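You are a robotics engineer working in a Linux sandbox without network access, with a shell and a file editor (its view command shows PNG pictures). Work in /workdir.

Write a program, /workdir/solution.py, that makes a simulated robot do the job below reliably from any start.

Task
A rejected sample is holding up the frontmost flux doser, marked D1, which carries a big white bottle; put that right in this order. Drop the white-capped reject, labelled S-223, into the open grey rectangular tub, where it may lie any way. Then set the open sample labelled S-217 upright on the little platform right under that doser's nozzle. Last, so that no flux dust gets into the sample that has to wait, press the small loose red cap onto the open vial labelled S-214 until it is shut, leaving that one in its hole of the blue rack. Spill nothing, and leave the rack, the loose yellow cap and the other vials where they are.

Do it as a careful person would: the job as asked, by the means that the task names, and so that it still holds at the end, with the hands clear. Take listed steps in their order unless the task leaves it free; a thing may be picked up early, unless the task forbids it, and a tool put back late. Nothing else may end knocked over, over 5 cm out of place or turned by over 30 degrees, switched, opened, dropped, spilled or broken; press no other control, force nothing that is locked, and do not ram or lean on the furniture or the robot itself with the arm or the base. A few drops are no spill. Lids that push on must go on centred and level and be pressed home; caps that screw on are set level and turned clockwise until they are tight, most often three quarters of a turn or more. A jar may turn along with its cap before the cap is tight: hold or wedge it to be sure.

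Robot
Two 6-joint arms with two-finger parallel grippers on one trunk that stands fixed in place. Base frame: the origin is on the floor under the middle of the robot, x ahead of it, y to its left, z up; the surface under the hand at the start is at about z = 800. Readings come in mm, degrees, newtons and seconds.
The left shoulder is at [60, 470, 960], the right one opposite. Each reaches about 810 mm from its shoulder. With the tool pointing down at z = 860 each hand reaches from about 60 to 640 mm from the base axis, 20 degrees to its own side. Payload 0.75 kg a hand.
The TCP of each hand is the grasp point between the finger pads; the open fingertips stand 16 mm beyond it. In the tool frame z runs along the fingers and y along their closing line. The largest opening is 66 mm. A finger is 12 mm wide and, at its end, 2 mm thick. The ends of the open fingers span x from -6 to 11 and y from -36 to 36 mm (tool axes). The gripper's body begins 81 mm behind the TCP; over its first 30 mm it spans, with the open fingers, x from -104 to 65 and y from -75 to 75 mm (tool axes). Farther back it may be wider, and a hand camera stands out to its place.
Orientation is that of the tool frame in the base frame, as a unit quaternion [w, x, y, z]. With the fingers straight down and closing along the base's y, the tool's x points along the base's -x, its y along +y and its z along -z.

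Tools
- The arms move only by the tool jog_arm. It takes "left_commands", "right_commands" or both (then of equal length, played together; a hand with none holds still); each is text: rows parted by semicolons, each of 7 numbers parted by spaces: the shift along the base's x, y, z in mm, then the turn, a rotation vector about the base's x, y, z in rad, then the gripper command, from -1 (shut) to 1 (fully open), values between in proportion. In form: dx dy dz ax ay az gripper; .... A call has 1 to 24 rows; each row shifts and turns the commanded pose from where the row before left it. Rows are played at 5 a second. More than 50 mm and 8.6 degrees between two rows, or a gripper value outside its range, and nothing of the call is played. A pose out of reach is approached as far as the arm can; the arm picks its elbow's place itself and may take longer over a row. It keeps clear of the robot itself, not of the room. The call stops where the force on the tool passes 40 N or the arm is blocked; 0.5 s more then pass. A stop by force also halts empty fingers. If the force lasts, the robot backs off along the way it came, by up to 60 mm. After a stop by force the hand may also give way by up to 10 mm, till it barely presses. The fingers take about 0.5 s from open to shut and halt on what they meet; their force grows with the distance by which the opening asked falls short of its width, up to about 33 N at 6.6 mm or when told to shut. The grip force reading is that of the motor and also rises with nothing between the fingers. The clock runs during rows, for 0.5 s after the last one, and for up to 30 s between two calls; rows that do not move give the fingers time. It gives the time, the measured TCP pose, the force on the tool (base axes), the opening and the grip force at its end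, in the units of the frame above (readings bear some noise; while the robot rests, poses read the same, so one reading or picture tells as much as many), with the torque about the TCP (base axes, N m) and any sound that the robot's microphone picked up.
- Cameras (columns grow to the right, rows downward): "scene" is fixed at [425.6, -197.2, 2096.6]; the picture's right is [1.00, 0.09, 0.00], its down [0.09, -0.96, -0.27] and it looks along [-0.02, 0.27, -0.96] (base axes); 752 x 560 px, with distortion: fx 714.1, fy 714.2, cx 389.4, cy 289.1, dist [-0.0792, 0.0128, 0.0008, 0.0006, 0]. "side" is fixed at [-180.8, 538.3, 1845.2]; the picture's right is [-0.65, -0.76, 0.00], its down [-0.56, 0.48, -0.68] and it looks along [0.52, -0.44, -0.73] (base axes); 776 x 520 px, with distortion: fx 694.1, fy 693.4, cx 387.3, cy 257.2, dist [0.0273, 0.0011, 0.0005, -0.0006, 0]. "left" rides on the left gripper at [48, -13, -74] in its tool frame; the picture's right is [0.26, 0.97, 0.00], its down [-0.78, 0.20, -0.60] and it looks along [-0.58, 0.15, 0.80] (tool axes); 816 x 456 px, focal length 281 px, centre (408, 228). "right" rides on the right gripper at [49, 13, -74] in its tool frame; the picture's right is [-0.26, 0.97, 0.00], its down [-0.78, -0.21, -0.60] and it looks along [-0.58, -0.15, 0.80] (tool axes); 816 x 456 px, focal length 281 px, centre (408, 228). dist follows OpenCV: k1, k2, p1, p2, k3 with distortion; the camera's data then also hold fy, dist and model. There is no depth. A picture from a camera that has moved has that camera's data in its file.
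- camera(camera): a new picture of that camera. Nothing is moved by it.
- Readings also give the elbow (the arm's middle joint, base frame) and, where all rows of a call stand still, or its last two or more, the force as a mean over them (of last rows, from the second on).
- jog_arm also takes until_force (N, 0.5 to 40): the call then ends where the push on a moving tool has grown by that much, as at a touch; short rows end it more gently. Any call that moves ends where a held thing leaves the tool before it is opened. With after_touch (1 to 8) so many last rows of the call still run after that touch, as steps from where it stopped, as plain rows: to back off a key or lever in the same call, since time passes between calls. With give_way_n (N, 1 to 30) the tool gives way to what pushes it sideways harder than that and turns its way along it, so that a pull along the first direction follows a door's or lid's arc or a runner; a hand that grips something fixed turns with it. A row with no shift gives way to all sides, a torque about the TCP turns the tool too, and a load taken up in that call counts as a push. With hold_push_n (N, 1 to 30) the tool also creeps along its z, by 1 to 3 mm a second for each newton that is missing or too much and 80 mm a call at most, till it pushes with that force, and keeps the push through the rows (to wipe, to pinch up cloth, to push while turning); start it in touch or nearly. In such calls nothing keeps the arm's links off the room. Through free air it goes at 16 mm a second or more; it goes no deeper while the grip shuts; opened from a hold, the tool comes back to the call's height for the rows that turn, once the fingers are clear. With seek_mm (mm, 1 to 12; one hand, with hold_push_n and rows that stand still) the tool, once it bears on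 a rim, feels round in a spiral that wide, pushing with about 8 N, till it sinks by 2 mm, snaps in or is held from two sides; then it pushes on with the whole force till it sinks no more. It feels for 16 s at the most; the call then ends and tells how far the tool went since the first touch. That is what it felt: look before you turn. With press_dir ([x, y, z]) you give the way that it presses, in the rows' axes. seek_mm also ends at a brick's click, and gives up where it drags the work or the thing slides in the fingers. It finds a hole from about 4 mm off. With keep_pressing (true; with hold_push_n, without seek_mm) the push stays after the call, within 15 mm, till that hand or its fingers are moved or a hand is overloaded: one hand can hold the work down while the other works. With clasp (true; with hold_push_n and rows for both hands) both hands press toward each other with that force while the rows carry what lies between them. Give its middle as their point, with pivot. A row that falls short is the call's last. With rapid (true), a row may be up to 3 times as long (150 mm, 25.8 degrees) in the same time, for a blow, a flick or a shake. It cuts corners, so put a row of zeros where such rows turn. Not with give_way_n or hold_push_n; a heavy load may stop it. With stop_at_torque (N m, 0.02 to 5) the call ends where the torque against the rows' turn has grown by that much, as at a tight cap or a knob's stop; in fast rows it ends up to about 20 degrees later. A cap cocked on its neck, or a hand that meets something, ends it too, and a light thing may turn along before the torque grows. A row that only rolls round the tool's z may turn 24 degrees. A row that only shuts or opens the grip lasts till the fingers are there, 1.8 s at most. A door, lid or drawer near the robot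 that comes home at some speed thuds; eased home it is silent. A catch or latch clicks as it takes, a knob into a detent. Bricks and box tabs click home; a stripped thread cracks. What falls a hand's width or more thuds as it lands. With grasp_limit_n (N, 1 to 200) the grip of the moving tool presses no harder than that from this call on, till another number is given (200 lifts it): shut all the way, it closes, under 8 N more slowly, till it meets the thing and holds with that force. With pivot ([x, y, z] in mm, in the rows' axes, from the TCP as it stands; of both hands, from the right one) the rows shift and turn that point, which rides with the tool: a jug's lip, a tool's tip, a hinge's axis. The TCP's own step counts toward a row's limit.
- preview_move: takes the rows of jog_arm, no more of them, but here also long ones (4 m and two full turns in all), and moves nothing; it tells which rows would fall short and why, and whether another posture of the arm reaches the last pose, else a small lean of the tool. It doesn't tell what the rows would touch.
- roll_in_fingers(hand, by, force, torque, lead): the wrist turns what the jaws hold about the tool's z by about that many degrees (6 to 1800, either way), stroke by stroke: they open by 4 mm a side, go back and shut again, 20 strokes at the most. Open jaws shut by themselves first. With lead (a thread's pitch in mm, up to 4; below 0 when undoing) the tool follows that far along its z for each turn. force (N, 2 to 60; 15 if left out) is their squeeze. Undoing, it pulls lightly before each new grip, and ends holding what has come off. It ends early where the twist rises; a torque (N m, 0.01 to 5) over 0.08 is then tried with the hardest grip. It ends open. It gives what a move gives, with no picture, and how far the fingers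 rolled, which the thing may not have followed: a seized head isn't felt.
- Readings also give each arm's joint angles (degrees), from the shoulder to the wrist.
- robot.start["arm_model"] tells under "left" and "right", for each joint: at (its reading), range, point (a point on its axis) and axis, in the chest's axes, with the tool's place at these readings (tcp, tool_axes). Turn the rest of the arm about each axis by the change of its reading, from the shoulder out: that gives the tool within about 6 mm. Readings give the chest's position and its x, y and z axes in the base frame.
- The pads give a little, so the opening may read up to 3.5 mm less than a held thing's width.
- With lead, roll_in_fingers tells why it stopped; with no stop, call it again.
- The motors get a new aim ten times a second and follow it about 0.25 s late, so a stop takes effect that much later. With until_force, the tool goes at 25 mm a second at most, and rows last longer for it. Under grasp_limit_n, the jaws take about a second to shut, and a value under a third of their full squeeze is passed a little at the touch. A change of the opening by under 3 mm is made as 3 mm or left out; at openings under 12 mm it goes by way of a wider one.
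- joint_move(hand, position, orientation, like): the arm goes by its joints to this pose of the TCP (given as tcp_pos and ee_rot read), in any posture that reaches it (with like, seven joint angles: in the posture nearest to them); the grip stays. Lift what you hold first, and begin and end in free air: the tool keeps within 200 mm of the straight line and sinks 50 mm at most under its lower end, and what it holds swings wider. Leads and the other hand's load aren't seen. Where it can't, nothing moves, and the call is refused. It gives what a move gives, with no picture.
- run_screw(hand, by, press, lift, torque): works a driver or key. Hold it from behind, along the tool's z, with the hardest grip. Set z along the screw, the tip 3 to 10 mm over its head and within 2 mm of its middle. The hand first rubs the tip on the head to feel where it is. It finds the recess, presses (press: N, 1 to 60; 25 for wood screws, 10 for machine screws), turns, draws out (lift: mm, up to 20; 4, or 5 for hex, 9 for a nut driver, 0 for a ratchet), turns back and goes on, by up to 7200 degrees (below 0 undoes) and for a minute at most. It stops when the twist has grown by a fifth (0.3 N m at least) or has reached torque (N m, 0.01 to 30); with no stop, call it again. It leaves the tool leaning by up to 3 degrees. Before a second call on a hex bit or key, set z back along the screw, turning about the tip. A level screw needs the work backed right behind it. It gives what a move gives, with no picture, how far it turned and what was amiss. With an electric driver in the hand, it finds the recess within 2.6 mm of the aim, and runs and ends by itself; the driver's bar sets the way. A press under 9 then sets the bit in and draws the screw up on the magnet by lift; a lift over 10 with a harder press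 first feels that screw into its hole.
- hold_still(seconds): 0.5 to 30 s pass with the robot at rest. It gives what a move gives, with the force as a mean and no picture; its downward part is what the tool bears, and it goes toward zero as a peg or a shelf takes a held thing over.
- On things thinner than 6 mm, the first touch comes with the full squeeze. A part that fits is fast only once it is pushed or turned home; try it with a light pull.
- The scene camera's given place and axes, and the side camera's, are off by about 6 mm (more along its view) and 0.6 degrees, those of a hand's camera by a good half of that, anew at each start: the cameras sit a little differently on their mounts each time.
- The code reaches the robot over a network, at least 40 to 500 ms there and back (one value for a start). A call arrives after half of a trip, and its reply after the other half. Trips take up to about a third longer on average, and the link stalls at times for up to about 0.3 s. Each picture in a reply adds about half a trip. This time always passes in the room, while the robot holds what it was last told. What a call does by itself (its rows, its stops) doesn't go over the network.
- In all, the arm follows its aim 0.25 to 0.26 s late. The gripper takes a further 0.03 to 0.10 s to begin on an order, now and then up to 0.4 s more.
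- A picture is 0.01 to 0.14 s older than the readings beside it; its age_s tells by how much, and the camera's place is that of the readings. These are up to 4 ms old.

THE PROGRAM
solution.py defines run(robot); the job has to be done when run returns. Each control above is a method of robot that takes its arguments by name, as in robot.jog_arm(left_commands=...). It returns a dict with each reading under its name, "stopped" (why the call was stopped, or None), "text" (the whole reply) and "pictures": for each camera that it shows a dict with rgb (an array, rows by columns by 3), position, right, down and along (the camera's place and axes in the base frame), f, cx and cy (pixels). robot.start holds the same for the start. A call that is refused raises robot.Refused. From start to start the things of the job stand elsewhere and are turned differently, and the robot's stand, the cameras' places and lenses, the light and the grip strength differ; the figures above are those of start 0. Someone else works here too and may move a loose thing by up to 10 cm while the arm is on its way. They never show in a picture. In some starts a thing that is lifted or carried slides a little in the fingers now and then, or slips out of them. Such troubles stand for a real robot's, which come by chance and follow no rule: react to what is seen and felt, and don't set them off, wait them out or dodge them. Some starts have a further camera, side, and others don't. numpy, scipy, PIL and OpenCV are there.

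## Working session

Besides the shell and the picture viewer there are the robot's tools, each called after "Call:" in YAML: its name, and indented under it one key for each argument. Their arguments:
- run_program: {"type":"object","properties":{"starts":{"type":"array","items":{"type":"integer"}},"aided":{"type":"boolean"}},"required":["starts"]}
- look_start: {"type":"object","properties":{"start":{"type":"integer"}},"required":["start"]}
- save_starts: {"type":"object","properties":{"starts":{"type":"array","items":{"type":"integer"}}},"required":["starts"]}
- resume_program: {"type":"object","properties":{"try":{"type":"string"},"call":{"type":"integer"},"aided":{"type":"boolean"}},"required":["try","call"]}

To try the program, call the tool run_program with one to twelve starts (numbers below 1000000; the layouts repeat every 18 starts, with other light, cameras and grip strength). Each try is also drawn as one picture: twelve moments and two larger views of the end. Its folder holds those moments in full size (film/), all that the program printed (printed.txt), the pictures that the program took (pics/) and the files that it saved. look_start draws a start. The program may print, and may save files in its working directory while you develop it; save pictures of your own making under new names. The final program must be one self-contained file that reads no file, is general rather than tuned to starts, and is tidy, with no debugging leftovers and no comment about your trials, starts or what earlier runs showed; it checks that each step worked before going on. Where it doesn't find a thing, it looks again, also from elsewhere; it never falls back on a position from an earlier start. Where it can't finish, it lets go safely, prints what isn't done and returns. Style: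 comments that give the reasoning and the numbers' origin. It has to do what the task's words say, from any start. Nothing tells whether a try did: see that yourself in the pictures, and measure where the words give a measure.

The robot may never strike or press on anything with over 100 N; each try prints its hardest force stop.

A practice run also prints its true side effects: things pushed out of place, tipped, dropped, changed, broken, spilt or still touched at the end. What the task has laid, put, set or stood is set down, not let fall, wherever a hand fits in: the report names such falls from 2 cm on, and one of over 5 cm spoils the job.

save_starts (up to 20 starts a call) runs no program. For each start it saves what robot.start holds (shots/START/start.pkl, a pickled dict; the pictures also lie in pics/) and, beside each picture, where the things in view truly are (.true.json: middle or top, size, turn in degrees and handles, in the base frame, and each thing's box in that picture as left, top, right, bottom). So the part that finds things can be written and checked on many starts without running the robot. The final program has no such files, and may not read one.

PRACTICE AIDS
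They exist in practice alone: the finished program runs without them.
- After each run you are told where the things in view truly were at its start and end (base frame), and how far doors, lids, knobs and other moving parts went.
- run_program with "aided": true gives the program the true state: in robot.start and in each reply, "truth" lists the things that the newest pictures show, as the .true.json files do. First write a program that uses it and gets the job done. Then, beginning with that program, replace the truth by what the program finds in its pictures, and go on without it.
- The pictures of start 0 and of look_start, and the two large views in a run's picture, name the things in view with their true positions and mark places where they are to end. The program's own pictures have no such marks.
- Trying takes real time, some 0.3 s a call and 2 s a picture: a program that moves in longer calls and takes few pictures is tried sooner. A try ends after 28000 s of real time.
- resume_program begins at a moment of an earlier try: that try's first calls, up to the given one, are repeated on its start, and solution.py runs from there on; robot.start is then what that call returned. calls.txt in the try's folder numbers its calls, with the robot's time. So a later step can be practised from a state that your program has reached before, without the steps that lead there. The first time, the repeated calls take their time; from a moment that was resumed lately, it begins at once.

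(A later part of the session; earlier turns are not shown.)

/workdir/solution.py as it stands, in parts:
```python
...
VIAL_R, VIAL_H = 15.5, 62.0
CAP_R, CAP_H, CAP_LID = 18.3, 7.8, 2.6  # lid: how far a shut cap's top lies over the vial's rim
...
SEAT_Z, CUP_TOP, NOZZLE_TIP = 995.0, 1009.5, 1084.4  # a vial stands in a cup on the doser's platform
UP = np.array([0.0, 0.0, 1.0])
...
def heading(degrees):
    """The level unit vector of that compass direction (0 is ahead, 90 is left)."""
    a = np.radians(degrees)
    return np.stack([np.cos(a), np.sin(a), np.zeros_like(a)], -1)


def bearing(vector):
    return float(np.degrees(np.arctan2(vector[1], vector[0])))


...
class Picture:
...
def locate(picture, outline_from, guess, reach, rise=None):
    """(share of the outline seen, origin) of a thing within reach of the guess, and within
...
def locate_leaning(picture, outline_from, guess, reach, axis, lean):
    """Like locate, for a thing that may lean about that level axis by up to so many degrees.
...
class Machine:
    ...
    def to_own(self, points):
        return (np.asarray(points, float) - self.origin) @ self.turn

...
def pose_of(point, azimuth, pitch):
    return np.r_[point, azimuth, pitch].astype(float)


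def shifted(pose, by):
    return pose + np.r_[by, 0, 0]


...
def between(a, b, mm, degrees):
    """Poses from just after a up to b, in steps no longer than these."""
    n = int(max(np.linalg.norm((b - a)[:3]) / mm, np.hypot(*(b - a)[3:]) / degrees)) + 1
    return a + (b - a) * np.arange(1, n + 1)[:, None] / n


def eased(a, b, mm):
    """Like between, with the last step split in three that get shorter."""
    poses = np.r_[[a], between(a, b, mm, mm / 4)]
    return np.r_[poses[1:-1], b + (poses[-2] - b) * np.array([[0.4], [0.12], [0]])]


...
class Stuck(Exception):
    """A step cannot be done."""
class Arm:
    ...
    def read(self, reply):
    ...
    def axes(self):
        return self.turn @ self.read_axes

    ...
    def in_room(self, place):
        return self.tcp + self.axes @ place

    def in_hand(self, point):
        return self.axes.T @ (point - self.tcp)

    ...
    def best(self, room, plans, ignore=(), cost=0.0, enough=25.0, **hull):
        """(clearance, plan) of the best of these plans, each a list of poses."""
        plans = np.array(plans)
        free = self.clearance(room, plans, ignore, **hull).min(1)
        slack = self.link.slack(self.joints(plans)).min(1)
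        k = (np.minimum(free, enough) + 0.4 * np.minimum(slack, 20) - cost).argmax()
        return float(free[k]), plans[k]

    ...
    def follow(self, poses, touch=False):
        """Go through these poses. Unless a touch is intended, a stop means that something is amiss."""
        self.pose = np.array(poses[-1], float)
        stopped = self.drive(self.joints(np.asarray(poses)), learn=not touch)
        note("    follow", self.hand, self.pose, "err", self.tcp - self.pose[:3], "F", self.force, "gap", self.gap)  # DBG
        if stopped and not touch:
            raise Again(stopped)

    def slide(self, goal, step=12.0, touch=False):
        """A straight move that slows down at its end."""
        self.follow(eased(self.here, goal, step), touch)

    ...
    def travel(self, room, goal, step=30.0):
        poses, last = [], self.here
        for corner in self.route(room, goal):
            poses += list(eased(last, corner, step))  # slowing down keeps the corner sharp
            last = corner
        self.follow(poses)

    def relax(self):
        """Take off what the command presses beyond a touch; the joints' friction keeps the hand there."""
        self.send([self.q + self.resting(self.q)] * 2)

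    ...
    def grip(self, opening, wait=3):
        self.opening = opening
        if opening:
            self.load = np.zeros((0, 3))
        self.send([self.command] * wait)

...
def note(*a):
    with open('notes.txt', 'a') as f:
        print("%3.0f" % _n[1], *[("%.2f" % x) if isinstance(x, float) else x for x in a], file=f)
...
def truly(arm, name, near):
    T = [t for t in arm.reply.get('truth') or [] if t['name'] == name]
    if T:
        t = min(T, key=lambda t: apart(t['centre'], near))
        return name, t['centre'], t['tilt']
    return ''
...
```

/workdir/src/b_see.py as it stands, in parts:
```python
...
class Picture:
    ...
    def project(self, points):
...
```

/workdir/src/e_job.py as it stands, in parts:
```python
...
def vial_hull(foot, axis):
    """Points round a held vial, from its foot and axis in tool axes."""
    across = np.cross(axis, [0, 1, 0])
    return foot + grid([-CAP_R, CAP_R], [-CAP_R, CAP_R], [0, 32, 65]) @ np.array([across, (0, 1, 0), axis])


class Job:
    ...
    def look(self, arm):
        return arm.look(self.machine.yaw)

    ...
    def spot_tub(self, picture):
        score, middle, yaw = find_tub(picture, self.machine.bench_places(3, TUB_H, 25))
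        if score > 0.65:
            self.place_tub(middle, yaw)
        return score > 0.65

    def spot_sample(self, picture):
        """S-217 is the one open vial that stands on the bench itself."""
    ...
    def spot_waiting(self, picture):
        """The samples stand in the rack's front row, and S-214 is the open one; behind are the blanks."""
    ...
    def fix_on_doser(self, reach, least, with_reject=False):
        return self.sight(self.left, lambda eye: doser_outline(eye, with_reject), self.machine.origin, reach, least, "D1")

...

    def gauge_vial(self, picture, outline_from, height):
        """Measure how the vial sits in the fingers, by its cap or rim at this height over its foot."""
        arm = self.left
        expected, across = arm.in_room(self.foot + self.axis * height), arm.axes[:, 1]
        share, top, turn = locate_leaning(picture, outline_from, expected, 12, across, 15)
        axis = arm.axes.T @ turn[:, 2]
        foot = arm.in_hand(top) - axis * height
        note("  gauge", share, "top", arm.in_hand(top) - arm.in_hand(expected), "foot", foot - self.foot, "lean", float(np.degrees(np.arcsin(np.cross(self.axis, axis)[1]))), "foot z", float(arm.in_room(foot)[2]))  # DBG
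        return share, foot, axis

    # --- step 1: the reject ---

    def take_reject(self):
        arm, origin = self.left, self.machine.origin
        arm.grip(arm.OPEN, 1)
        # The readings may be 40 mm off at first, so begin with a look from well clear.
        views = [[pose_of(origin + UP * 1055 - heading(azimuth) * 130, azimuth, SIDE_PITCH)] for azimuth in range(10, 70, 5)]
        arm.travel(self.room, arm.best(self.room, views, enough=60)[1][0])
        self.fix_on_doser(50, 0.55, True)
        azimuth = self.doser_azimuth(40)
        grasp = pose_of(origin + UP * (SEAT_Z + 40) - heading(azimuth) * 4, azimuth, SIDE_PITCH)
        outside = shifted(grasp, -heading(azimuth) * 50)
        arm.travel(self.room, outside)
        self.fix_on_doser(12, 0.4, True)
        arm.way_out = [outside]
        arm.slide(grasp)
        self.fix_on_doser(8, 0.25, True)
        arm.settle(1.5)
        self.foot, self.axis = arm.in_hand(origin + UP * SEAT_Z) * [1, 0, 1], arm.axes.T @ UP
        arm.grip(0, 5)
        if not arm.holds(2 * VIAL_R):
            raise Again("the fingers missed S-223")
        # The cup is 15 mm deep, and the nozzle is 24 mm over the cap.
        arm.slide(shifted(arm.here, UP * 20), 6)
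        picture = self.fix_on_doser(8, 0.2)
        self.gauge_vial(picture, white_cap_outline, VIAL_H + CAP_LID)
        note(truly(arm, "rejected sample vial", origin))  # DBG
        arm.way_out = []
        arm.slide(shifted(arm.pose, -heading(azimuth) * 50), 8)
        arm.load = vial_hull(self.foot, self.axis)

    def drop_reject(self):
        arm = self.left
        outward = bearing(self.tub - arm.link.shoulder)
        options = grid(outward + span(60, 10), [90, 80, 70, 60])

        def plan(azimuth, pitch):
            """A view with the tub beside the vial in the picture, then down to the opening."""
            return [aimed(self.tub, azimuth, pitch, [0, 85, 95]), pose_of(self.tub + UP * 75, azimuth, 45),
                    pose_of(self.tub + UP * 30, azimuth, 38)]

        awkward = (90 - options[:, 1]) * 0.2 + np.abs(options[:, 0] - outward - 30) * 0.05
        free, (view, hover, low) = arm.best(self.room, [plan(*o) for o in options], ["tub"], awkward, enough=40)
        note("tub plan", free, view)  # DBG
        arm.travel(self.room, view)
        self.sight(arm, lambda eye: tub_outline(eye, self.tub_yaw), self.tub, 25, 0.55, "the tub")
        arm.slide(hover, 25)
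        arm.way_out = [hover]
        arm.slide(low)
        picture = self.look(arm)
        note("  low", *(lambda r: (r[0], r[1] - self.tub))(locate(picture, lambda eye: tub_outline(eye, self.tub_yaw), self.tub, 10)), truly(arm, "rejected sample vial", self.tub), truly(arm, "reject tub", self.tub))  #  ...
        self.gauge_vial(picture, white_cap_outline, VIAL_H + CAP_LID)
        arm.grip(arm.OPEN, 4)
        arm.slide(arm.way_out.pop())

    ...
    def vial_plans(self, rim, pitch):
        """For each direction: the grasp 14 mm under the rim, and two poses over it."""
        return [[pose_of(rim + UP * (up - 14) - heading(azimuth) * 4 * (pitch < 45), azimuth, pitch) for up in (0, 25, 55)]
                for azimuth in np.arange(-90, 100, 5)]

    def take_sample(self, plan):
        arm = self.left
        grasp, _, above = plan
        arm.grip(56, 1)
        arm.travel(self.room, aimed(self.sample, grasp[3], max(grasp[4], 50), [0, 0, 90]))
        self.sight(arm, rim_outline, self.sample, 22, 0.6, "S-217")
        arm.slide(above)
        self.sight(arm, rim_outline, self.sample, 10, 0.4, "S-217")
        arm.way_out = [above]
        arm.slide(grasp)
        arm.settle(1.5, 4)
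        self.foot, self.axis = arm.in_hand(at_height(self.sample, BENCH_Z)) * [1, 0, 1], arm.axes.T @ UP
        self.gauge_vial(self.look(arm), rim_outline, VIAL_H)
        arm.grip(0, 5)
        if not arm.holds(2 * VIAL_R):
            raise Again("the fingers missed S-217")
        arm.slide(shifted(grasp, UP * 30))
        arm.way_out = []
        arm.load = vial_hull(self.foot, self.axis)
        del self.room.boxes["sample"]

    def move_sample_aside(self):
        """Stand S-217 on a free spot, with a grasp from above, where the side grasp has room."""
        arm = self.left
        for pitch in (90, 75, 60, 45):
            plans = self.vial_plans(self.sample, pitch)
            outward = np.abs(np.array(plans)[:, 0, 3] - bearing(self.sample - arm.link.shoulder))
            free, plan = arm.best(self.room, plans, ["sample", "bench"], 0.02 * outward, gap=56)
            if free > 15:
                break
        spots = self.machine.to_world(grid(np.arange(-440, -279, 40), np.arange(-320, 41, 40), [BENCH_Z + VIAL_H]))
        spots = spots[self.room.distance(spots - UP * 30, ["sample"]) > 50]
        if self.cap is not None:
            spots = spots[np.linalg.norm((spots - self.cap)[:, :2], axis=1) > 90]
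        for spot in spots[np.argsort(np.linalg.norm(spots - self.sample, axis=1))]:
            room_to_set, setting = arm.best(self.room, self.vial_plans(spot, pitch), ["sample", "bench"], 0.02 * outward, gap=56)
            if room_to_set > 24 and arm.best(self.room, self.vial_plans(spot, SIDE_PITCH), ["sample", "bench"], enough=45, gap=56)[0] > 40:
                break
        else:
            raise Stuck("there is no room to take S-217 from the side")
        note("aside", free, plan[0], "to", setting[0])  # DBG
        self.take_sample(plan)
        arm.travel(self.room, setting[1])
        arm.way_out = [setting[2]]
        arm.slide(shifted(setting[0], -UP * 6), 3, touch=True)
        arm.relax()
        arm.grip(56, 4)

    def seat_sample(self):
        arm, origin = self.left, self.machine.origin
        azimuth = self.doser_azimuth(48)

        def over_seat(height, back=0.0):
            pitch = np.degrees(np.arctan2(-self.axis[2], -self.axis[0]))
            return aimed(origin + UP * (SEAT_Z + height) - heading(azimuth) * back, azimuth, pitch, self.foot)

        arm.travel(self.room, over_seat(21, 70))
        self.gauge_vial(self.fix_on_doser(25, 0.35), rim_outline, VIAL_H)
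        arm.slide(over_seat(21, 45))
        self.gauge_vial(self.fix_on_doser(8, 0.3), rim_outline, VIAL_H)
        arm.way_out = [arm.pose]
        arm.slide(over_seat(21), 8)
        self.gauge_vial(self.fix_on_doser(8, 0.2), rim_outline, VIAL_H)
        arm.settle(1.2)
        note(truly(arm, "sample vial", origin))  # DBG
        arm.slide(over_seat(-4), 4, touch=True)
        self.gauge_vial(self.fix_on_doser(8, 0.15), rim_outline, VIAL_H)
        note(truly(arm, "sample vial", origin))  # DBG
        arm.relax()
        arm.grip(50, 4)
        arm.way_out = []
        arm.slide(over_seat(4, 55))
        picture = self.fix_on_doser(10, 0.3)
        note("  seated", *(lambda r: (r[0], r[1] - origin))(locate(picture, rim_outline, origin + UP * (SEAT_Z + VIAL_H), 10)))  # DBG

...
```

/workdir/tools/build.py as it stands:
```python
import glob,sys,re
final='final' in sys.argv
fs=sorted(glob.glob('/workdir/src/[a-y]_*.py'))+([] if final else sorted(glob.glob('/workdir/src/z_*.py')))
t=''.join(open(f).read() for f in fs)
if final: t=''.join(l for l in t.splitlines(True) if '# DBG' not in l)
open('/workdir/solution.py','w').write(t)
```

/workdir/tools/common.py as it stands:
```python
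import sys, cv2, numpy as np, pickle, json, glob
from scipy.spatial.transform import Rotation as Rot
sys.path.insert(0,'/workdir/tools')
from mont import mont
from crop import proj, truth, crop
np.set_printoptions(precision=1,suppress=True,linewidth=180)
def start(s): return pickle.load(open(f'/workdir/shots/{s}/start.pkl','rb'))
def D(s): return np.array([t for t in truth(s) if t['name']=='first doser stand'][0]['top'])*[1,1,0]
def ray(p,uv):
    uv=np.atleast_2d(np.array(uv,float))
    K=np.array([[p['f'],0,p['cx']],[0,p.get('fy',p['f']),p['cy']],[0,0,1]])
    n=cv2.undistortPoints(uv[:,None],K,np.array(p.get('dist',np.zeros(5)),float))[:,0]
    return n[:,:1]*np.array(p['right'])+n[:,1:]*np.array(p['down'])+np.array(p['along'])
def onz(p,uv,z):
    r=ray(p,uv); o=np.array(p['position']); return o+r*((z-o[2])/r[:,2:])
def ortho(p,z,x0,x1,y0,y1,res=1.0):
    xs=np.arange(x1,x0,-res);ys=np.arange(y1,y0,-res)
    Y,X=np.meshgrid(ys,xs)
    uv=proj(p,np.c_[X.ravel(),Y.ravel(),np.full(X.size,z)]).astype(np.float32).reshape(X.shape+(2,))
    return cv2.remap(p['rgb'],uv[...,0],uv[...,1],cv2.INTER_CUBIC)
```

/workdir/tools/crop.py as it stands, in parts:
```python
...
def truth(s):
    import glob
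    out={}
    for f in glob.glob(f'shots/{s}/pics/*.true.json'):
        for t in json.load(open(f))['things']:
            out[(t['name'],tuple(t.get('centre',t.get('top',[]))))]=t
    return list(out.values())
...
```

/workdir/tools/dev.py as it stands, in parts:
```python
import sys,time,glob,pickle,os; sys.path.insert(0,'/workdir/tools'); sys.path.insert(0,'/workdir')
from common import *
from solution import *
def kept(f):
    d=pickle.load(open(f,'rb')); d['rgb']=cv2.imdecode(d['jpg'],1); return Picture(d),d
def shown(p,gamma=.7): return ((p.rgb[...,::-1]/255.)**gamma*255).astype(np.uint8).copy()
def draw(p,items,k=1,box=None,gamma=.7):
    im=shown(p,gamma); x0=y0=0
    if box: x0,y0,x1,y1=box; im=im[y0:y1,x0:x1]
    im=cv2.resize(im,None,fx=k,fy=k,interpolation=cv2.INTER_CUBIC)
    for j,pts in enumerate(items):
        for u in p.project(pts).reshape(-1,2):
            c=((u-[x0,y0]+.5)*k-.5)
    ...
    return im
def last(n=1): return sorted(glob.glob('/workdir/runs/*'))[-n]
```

```bash
cd /workdir; python3 - <<'E'
s=open('src/e_job.py').read()
a=s.index("    def gauge_vial("); b=s.index("    # --- step 1")
s=s[:a]+'''    def gauge_sample(self, picture):
        """Measure by its rim how S-217 sits in the fingers: it shifts as they shut, and may slide."""
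        arm = self.left
        expected = arm.in_room(self.foot + self.axis * VIAL_H)
        for reach, lean in ((8, 5), (22, 25)):
            share, top, turn = locate_leaning(picture, rim_outline, expected, reach, arm.axes[:, 1], lean)
            axis = arm.axes.T @ turn[:, 2]
            foot = arm.in_hand(top) - axis * VIAL_H
            note("  gauge", share, "top", arm.in_hand(top) - arm.in_hand(expected), "foot", foot - self.foot, "lean", float(np.degrees(np.arcsin(np.cross(self.axis, axis)[1]))), "foot z", float(arm.in_room(foot)[2]))  # DBG
            if share > 0.68:
                self.foot, self.axis = foot, axis
                arm.load = vial_hull(foot, axis)
                return True
        return False

'''+s[b:]
a=s.index("        # The cup is 15 mm deep"); b=s.index("    def drop_reject")
s=s[:a]+'''        # The cup is 14.5 mm deep and the nozzle is 25 mm over the cap: the lift has to end in between.
        arm.way_out = [shifted(outside, UP * 19), shifted(grasp, UP * 19)]
        lifted, height = 0.0, VIAL_H + CAP_LID
        for _ in range(4):
            arm.slide(shifted(arm.here, UP * (18.5 - lifted)), 6)
            share, top = locate(self.fix_on_doser(8, 0.2), white_cap_outline, arm.in_room(self.foot + self.axis * height), 15)
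            if share > 0.65:
                self.foot = arm.in_hand(top) - self.axis * height
            lifted = arm.in_room(self.foot)[2] - SEAT_Z
            note("  lifted", share, float(lifted), self.foot, truly(arm, "rejected sample vial", origin))  # DBG
            if lifted > 16:
                break
        arm.way_out = []
        arm.slide(shifted(arm.here, UP * (19.5 - lifted) - heading(azimuth) * 50), 8)
        arm.load = vial_hull(self.foot, self.axis)

'''+s[b:]
s=s.replace("        self.gauge_vial(picture, white_cap_outline, VIAL_H + CAP_LID)\n","")
s=s.replace("        self.gauge_vial(self.look(arm), rim_outline, VIAL_H)\n        arm.grip(0, 5)","        arm.grip(0, 5)")
s=s.replace('''        arm.way_out = []
        arm.load = vial_hull(self.foot, self.axis)
        del self.room''','''        arm.way_out = []
        self.gauge_sample(self.look(arm))
        arm.load = vial_hull(self.foot, self.axis)
        del self.room''')
a=s.index("        arm.travel(self.room, over_seat(21, 70))"); b=s.index("        arm.relax()\n        arm.grip(50, 4)")
s=s[:a]+'''        def miss(least):
            self.gauge_sample(self.fix_on_doser(8, least))
            note("  miss", arm.in_room(self.foot) - origin - UP * SEAT_Z, truly(arm, "sample vial", origin))  # DBG
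            return arm.in_room(self.foot) - origin - UP * SEAT_Z

        arm.travel(self.room, over_seat(21, 70))
        self.fix_on_doser(25, 0.35)
        for _ in range(6):
            arm.slide(over_seat(21, 45), 8)
            miss(0.3)
            arm.way_out = [over_seat(21, 45), over_seat(21)]
            arm.slide(over_seat(21, 1.5), 8)
            if np.hypot(*miss(0.2)[:2]) > 4.5:
                continue
            arm.follow(np.r_[between(arm.here, over_seat(17), 1.5, 1), eased(over_seat(17), over_seat(-4), 4)], touch=True)
            if miss(0.15)[2] < 5:
                break
            arm.slide(over_seat(20), 6)
        else:
            raise Stuck("S-217 does not go into the cup")
'''+s[b:]
s=s.replace('''        for pitch in (90, 75, 60, 45):
            plans = self.vial_plans(self.sample, pitch)
            outward = np.abs(np.array(plans)[:, 0, 3] - bearing(self.sample - arm.link.shoulder))
            free, plan = arm.best(self.room, plans, ["sample", "bench"], 0.02 * outward, gap=56)
            if free > 15:
                break
''','''        options = []
        for pitch in (90, 75, 60, 45):
            plans = self.vial_plans(self.sample, pitch)
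            outward = np.abs(np.array(plans)[:, 0, 3] - bearing(self.sample - arm.link.shoulder))
            options.append(arm.best(self.room, plans, ["sample", "bench"], 0.02 * outward, gap=56))
        note("aside options", [(round(f), p[0, 3:]) for f, p in options])  # DBG
        free, plan = max(options, key=lambda option: min(option[0], 15))
        pitch = plan[0, 4]
''')
open('src/e_job.py','w').write(s)
E
python3 tools/build.py; cat > /tmp/c.py <<'E'
exec(open('/workdir/tools/dev.py').read())
import solution
solution.note=lambda *a:None
solution.keep=lambda *a:None
for s in (1,7,2,12,0):
    st=start(s)
    class R: start=st
    j=Job(R); p=Picture(st['pictures']['scene'])
    j.spot_tub(p); j.spot_sample(p); j.spot_waiting(p)
    print(s,'sample',j.machine.to_own(j.sample),'tub',j.machine.to_own(j.tub),j.tub_yaw-j.machine.yaw)
    for gap in (56,46):
      o=[]
      for pitch in (90,75,60,45,25):
        plans=[[pose_of(j.sample + UP * (up - 14) - heading(azimuth) * 4 * (pitch < 45), azimuth, pitch) for up in (0, 25, 55)] for azimuth in np.arange(-180, 180, 5)]
        f,pl=j.left.best(j.room,plans,['sample','bench'],gap=gap)
        o.append((pitch,round(f),int(pl[0,3])))
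      print('  ',gap,o)
E
python3 /tmp/c.py
```

```text
1 sample [-144. -492.  862.] tub [-345. -232.  912.] 124.20033374450108
   56 [(90, -64, -180), (75, -64, -180), (60, -64, -180), (45, -13, -45), (25, -22, -25)]
   46 [(90, -64, -180), (75, -64, -180), (60, -64, -180), (45, -17, -45), (25, -22, -25)]
7 sample [-241.5 -494.   862. ] tub [-400. -136.  912.] -2.0685790291720374
   56 [(90, -64, -180), (75, -64, -180), (60, -64, -180), (45, -64, -180), (25, -64, -180)]
   46 [(90, -64, -180), (75, -64, -180), (60, -64, -180), (45, -64, -180), (25, -64, -180)]
2 sample [-284.5 -490.5  862. ] tub [-333. -122.  912.] 30.976734560204218
   56 [(90, -64, -180), (75, -10, -45), (60, -12, -45), (45, -15, -40), (25, -12, -45)]
   46 [(90, -64, -180), (75, -13, -45), (60, -16, -45), (45, -19, -40), (25, -22, -20)]
12 sample [-285.5 -493.5  862. ] tub [-473. -135.  912.] 88.63746615234403
   56 [(90, -64, -180), (75, -64, -180), (60, -64, -180), (45, -15, -45), (25, -14, -40)]
   46 [(90, -64, -180), (75, -64, -180), (60, -64, -180), (45, -19, -45), (25, -17, -40)]
0 sample [-377.5  -98.5  862. ] tub [-347. -183.  912.] 118.67666378919591
   56 [(90, 17, -65), (75, 26, -80), (60, 24, -80), (45, 25, -75), (25, 25, -80)]
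   46 [(90, 17, -60), (75, 27, -80), (60, 24, -85), (45, 25, -75), (25, 24, -85)]
```

```bash
cd /workdir; sed -i 's/j.spot_sample(p); j.spot_waiting(p)/j.spot_waiting(p); j.spot_sample(p)/; s/for s in (1,7,2,12,0)/for s in (1,7,2,12)/' /tmp/c.py; python3 /tmp/c.py; python3 - <<'E'
exec(open('/workdir/tools/dev.py').read())
ims=[]
for s in (1,7,2,12):
    p=Picture(start(s)['pictures']['scene']); t=[t for t in truth(s) if t['name']=='reject tub'][0]
    u=p.project(np.array(t['centre'])).astype(int)
    ims.append(cv2.resize(shown(p)[max(u[1]-130,0):max(u[1]-130,0)+200,u[0]-70:u[0]+170],None,fx=2,fy=2,interpolation=cv2.INTER_CUBIC))
cv2.imwrite('view/a.png',np.vstack([np.hstack(ims[:2]),np.hstack(ims[2:])]))
E
```

```text
1 sample [-242.  -125.5  862. ] tub [-345. -232.  912.] 124.20033374450108
   56 [(90, 9, 0), (75, 10, 0), (60, 6, 0), (45, -6, 20), (25, -11, -70)]
   46 [(90, 9, 0), (75, 10, 0), (60, 7, 0), (45, -6, 25), (25, -6, -75)]
7 sample [-280.  -114.5  862. ] tub [-400. -136.  912.] -2.0685790291720374
   56 [(90, 28, -180), (75, 18, -110), (60, 15, -90), (45, 12, -80), (25, 16, -70)]
   46 [(90, 28, -180), (75, 20, -115), (60, 15, -90), (45, 12, -80), (25, 18, -70)]
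2 sample [-326.5 -205.5  862. ] tub [-333. -122.  912.] 30.976734560204218
   56 [(90, 17, 110), (75, 26, 100), (60, 25, 100), (45, 26, 105), (25, 20, 90)]
   46 [(90, 15, 110), (75, 26, 105), (60, 26, 105), (45, 24, 105), (25, 21, 95)]
12 sample [-357.5 -144.5  862. ] tub [-473. -135.  912.] 88.63746615234403
   56 [(90, 28, -180), (75, 51, -180), (60, 48, -175), (45, 25, -170), (25, 28, -100)]
   46 [(90, 28, -180), (75, 51, -180), (60, 48, -175), (45, 25, -170), (25, 28, -100)]
```

View /workdir/view/a.png

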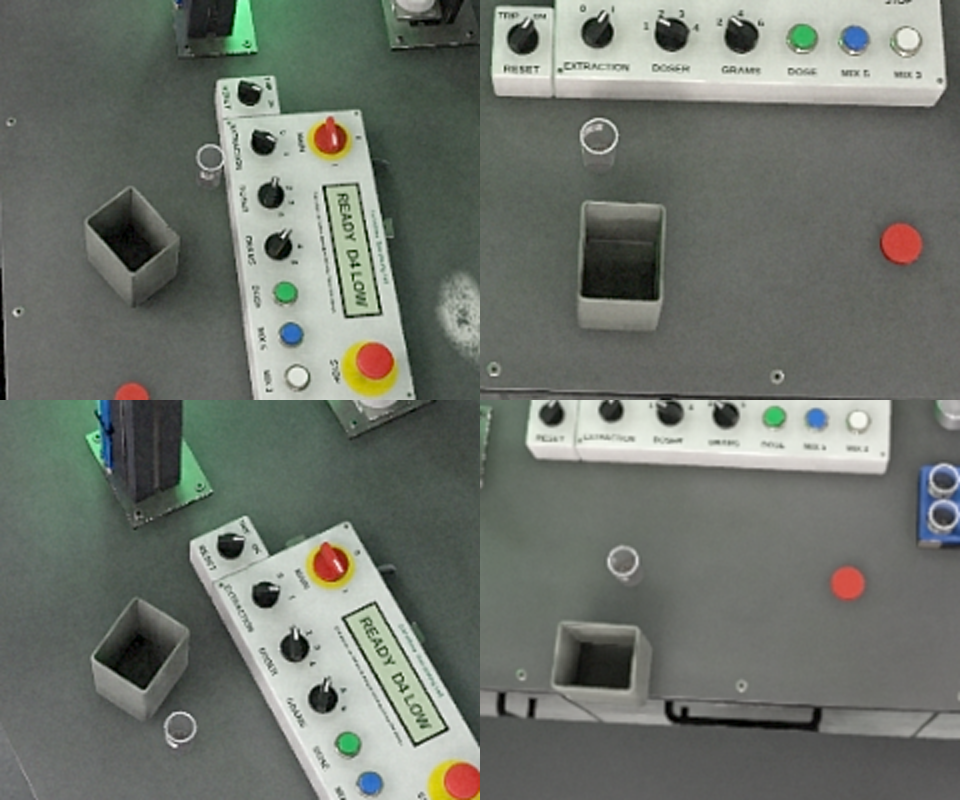

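```bash
cd /workdir; sed -i 's/for azimuth in np.arange(-90, 100, 5)\]/for azimuth in span(120, 5)]/' src/e_job.py; python3 tools/build.py; python3 -c "
for l in (1,7,2,12,0,3,14,15,4,5,6,8): print(18*(1000+37*l)+l,end=', ')"
```

```text
18667, 22669, 19334, 26004, 18000, 20001, 27338, 28005, 20668, 21335, 22002, 23336, 
```

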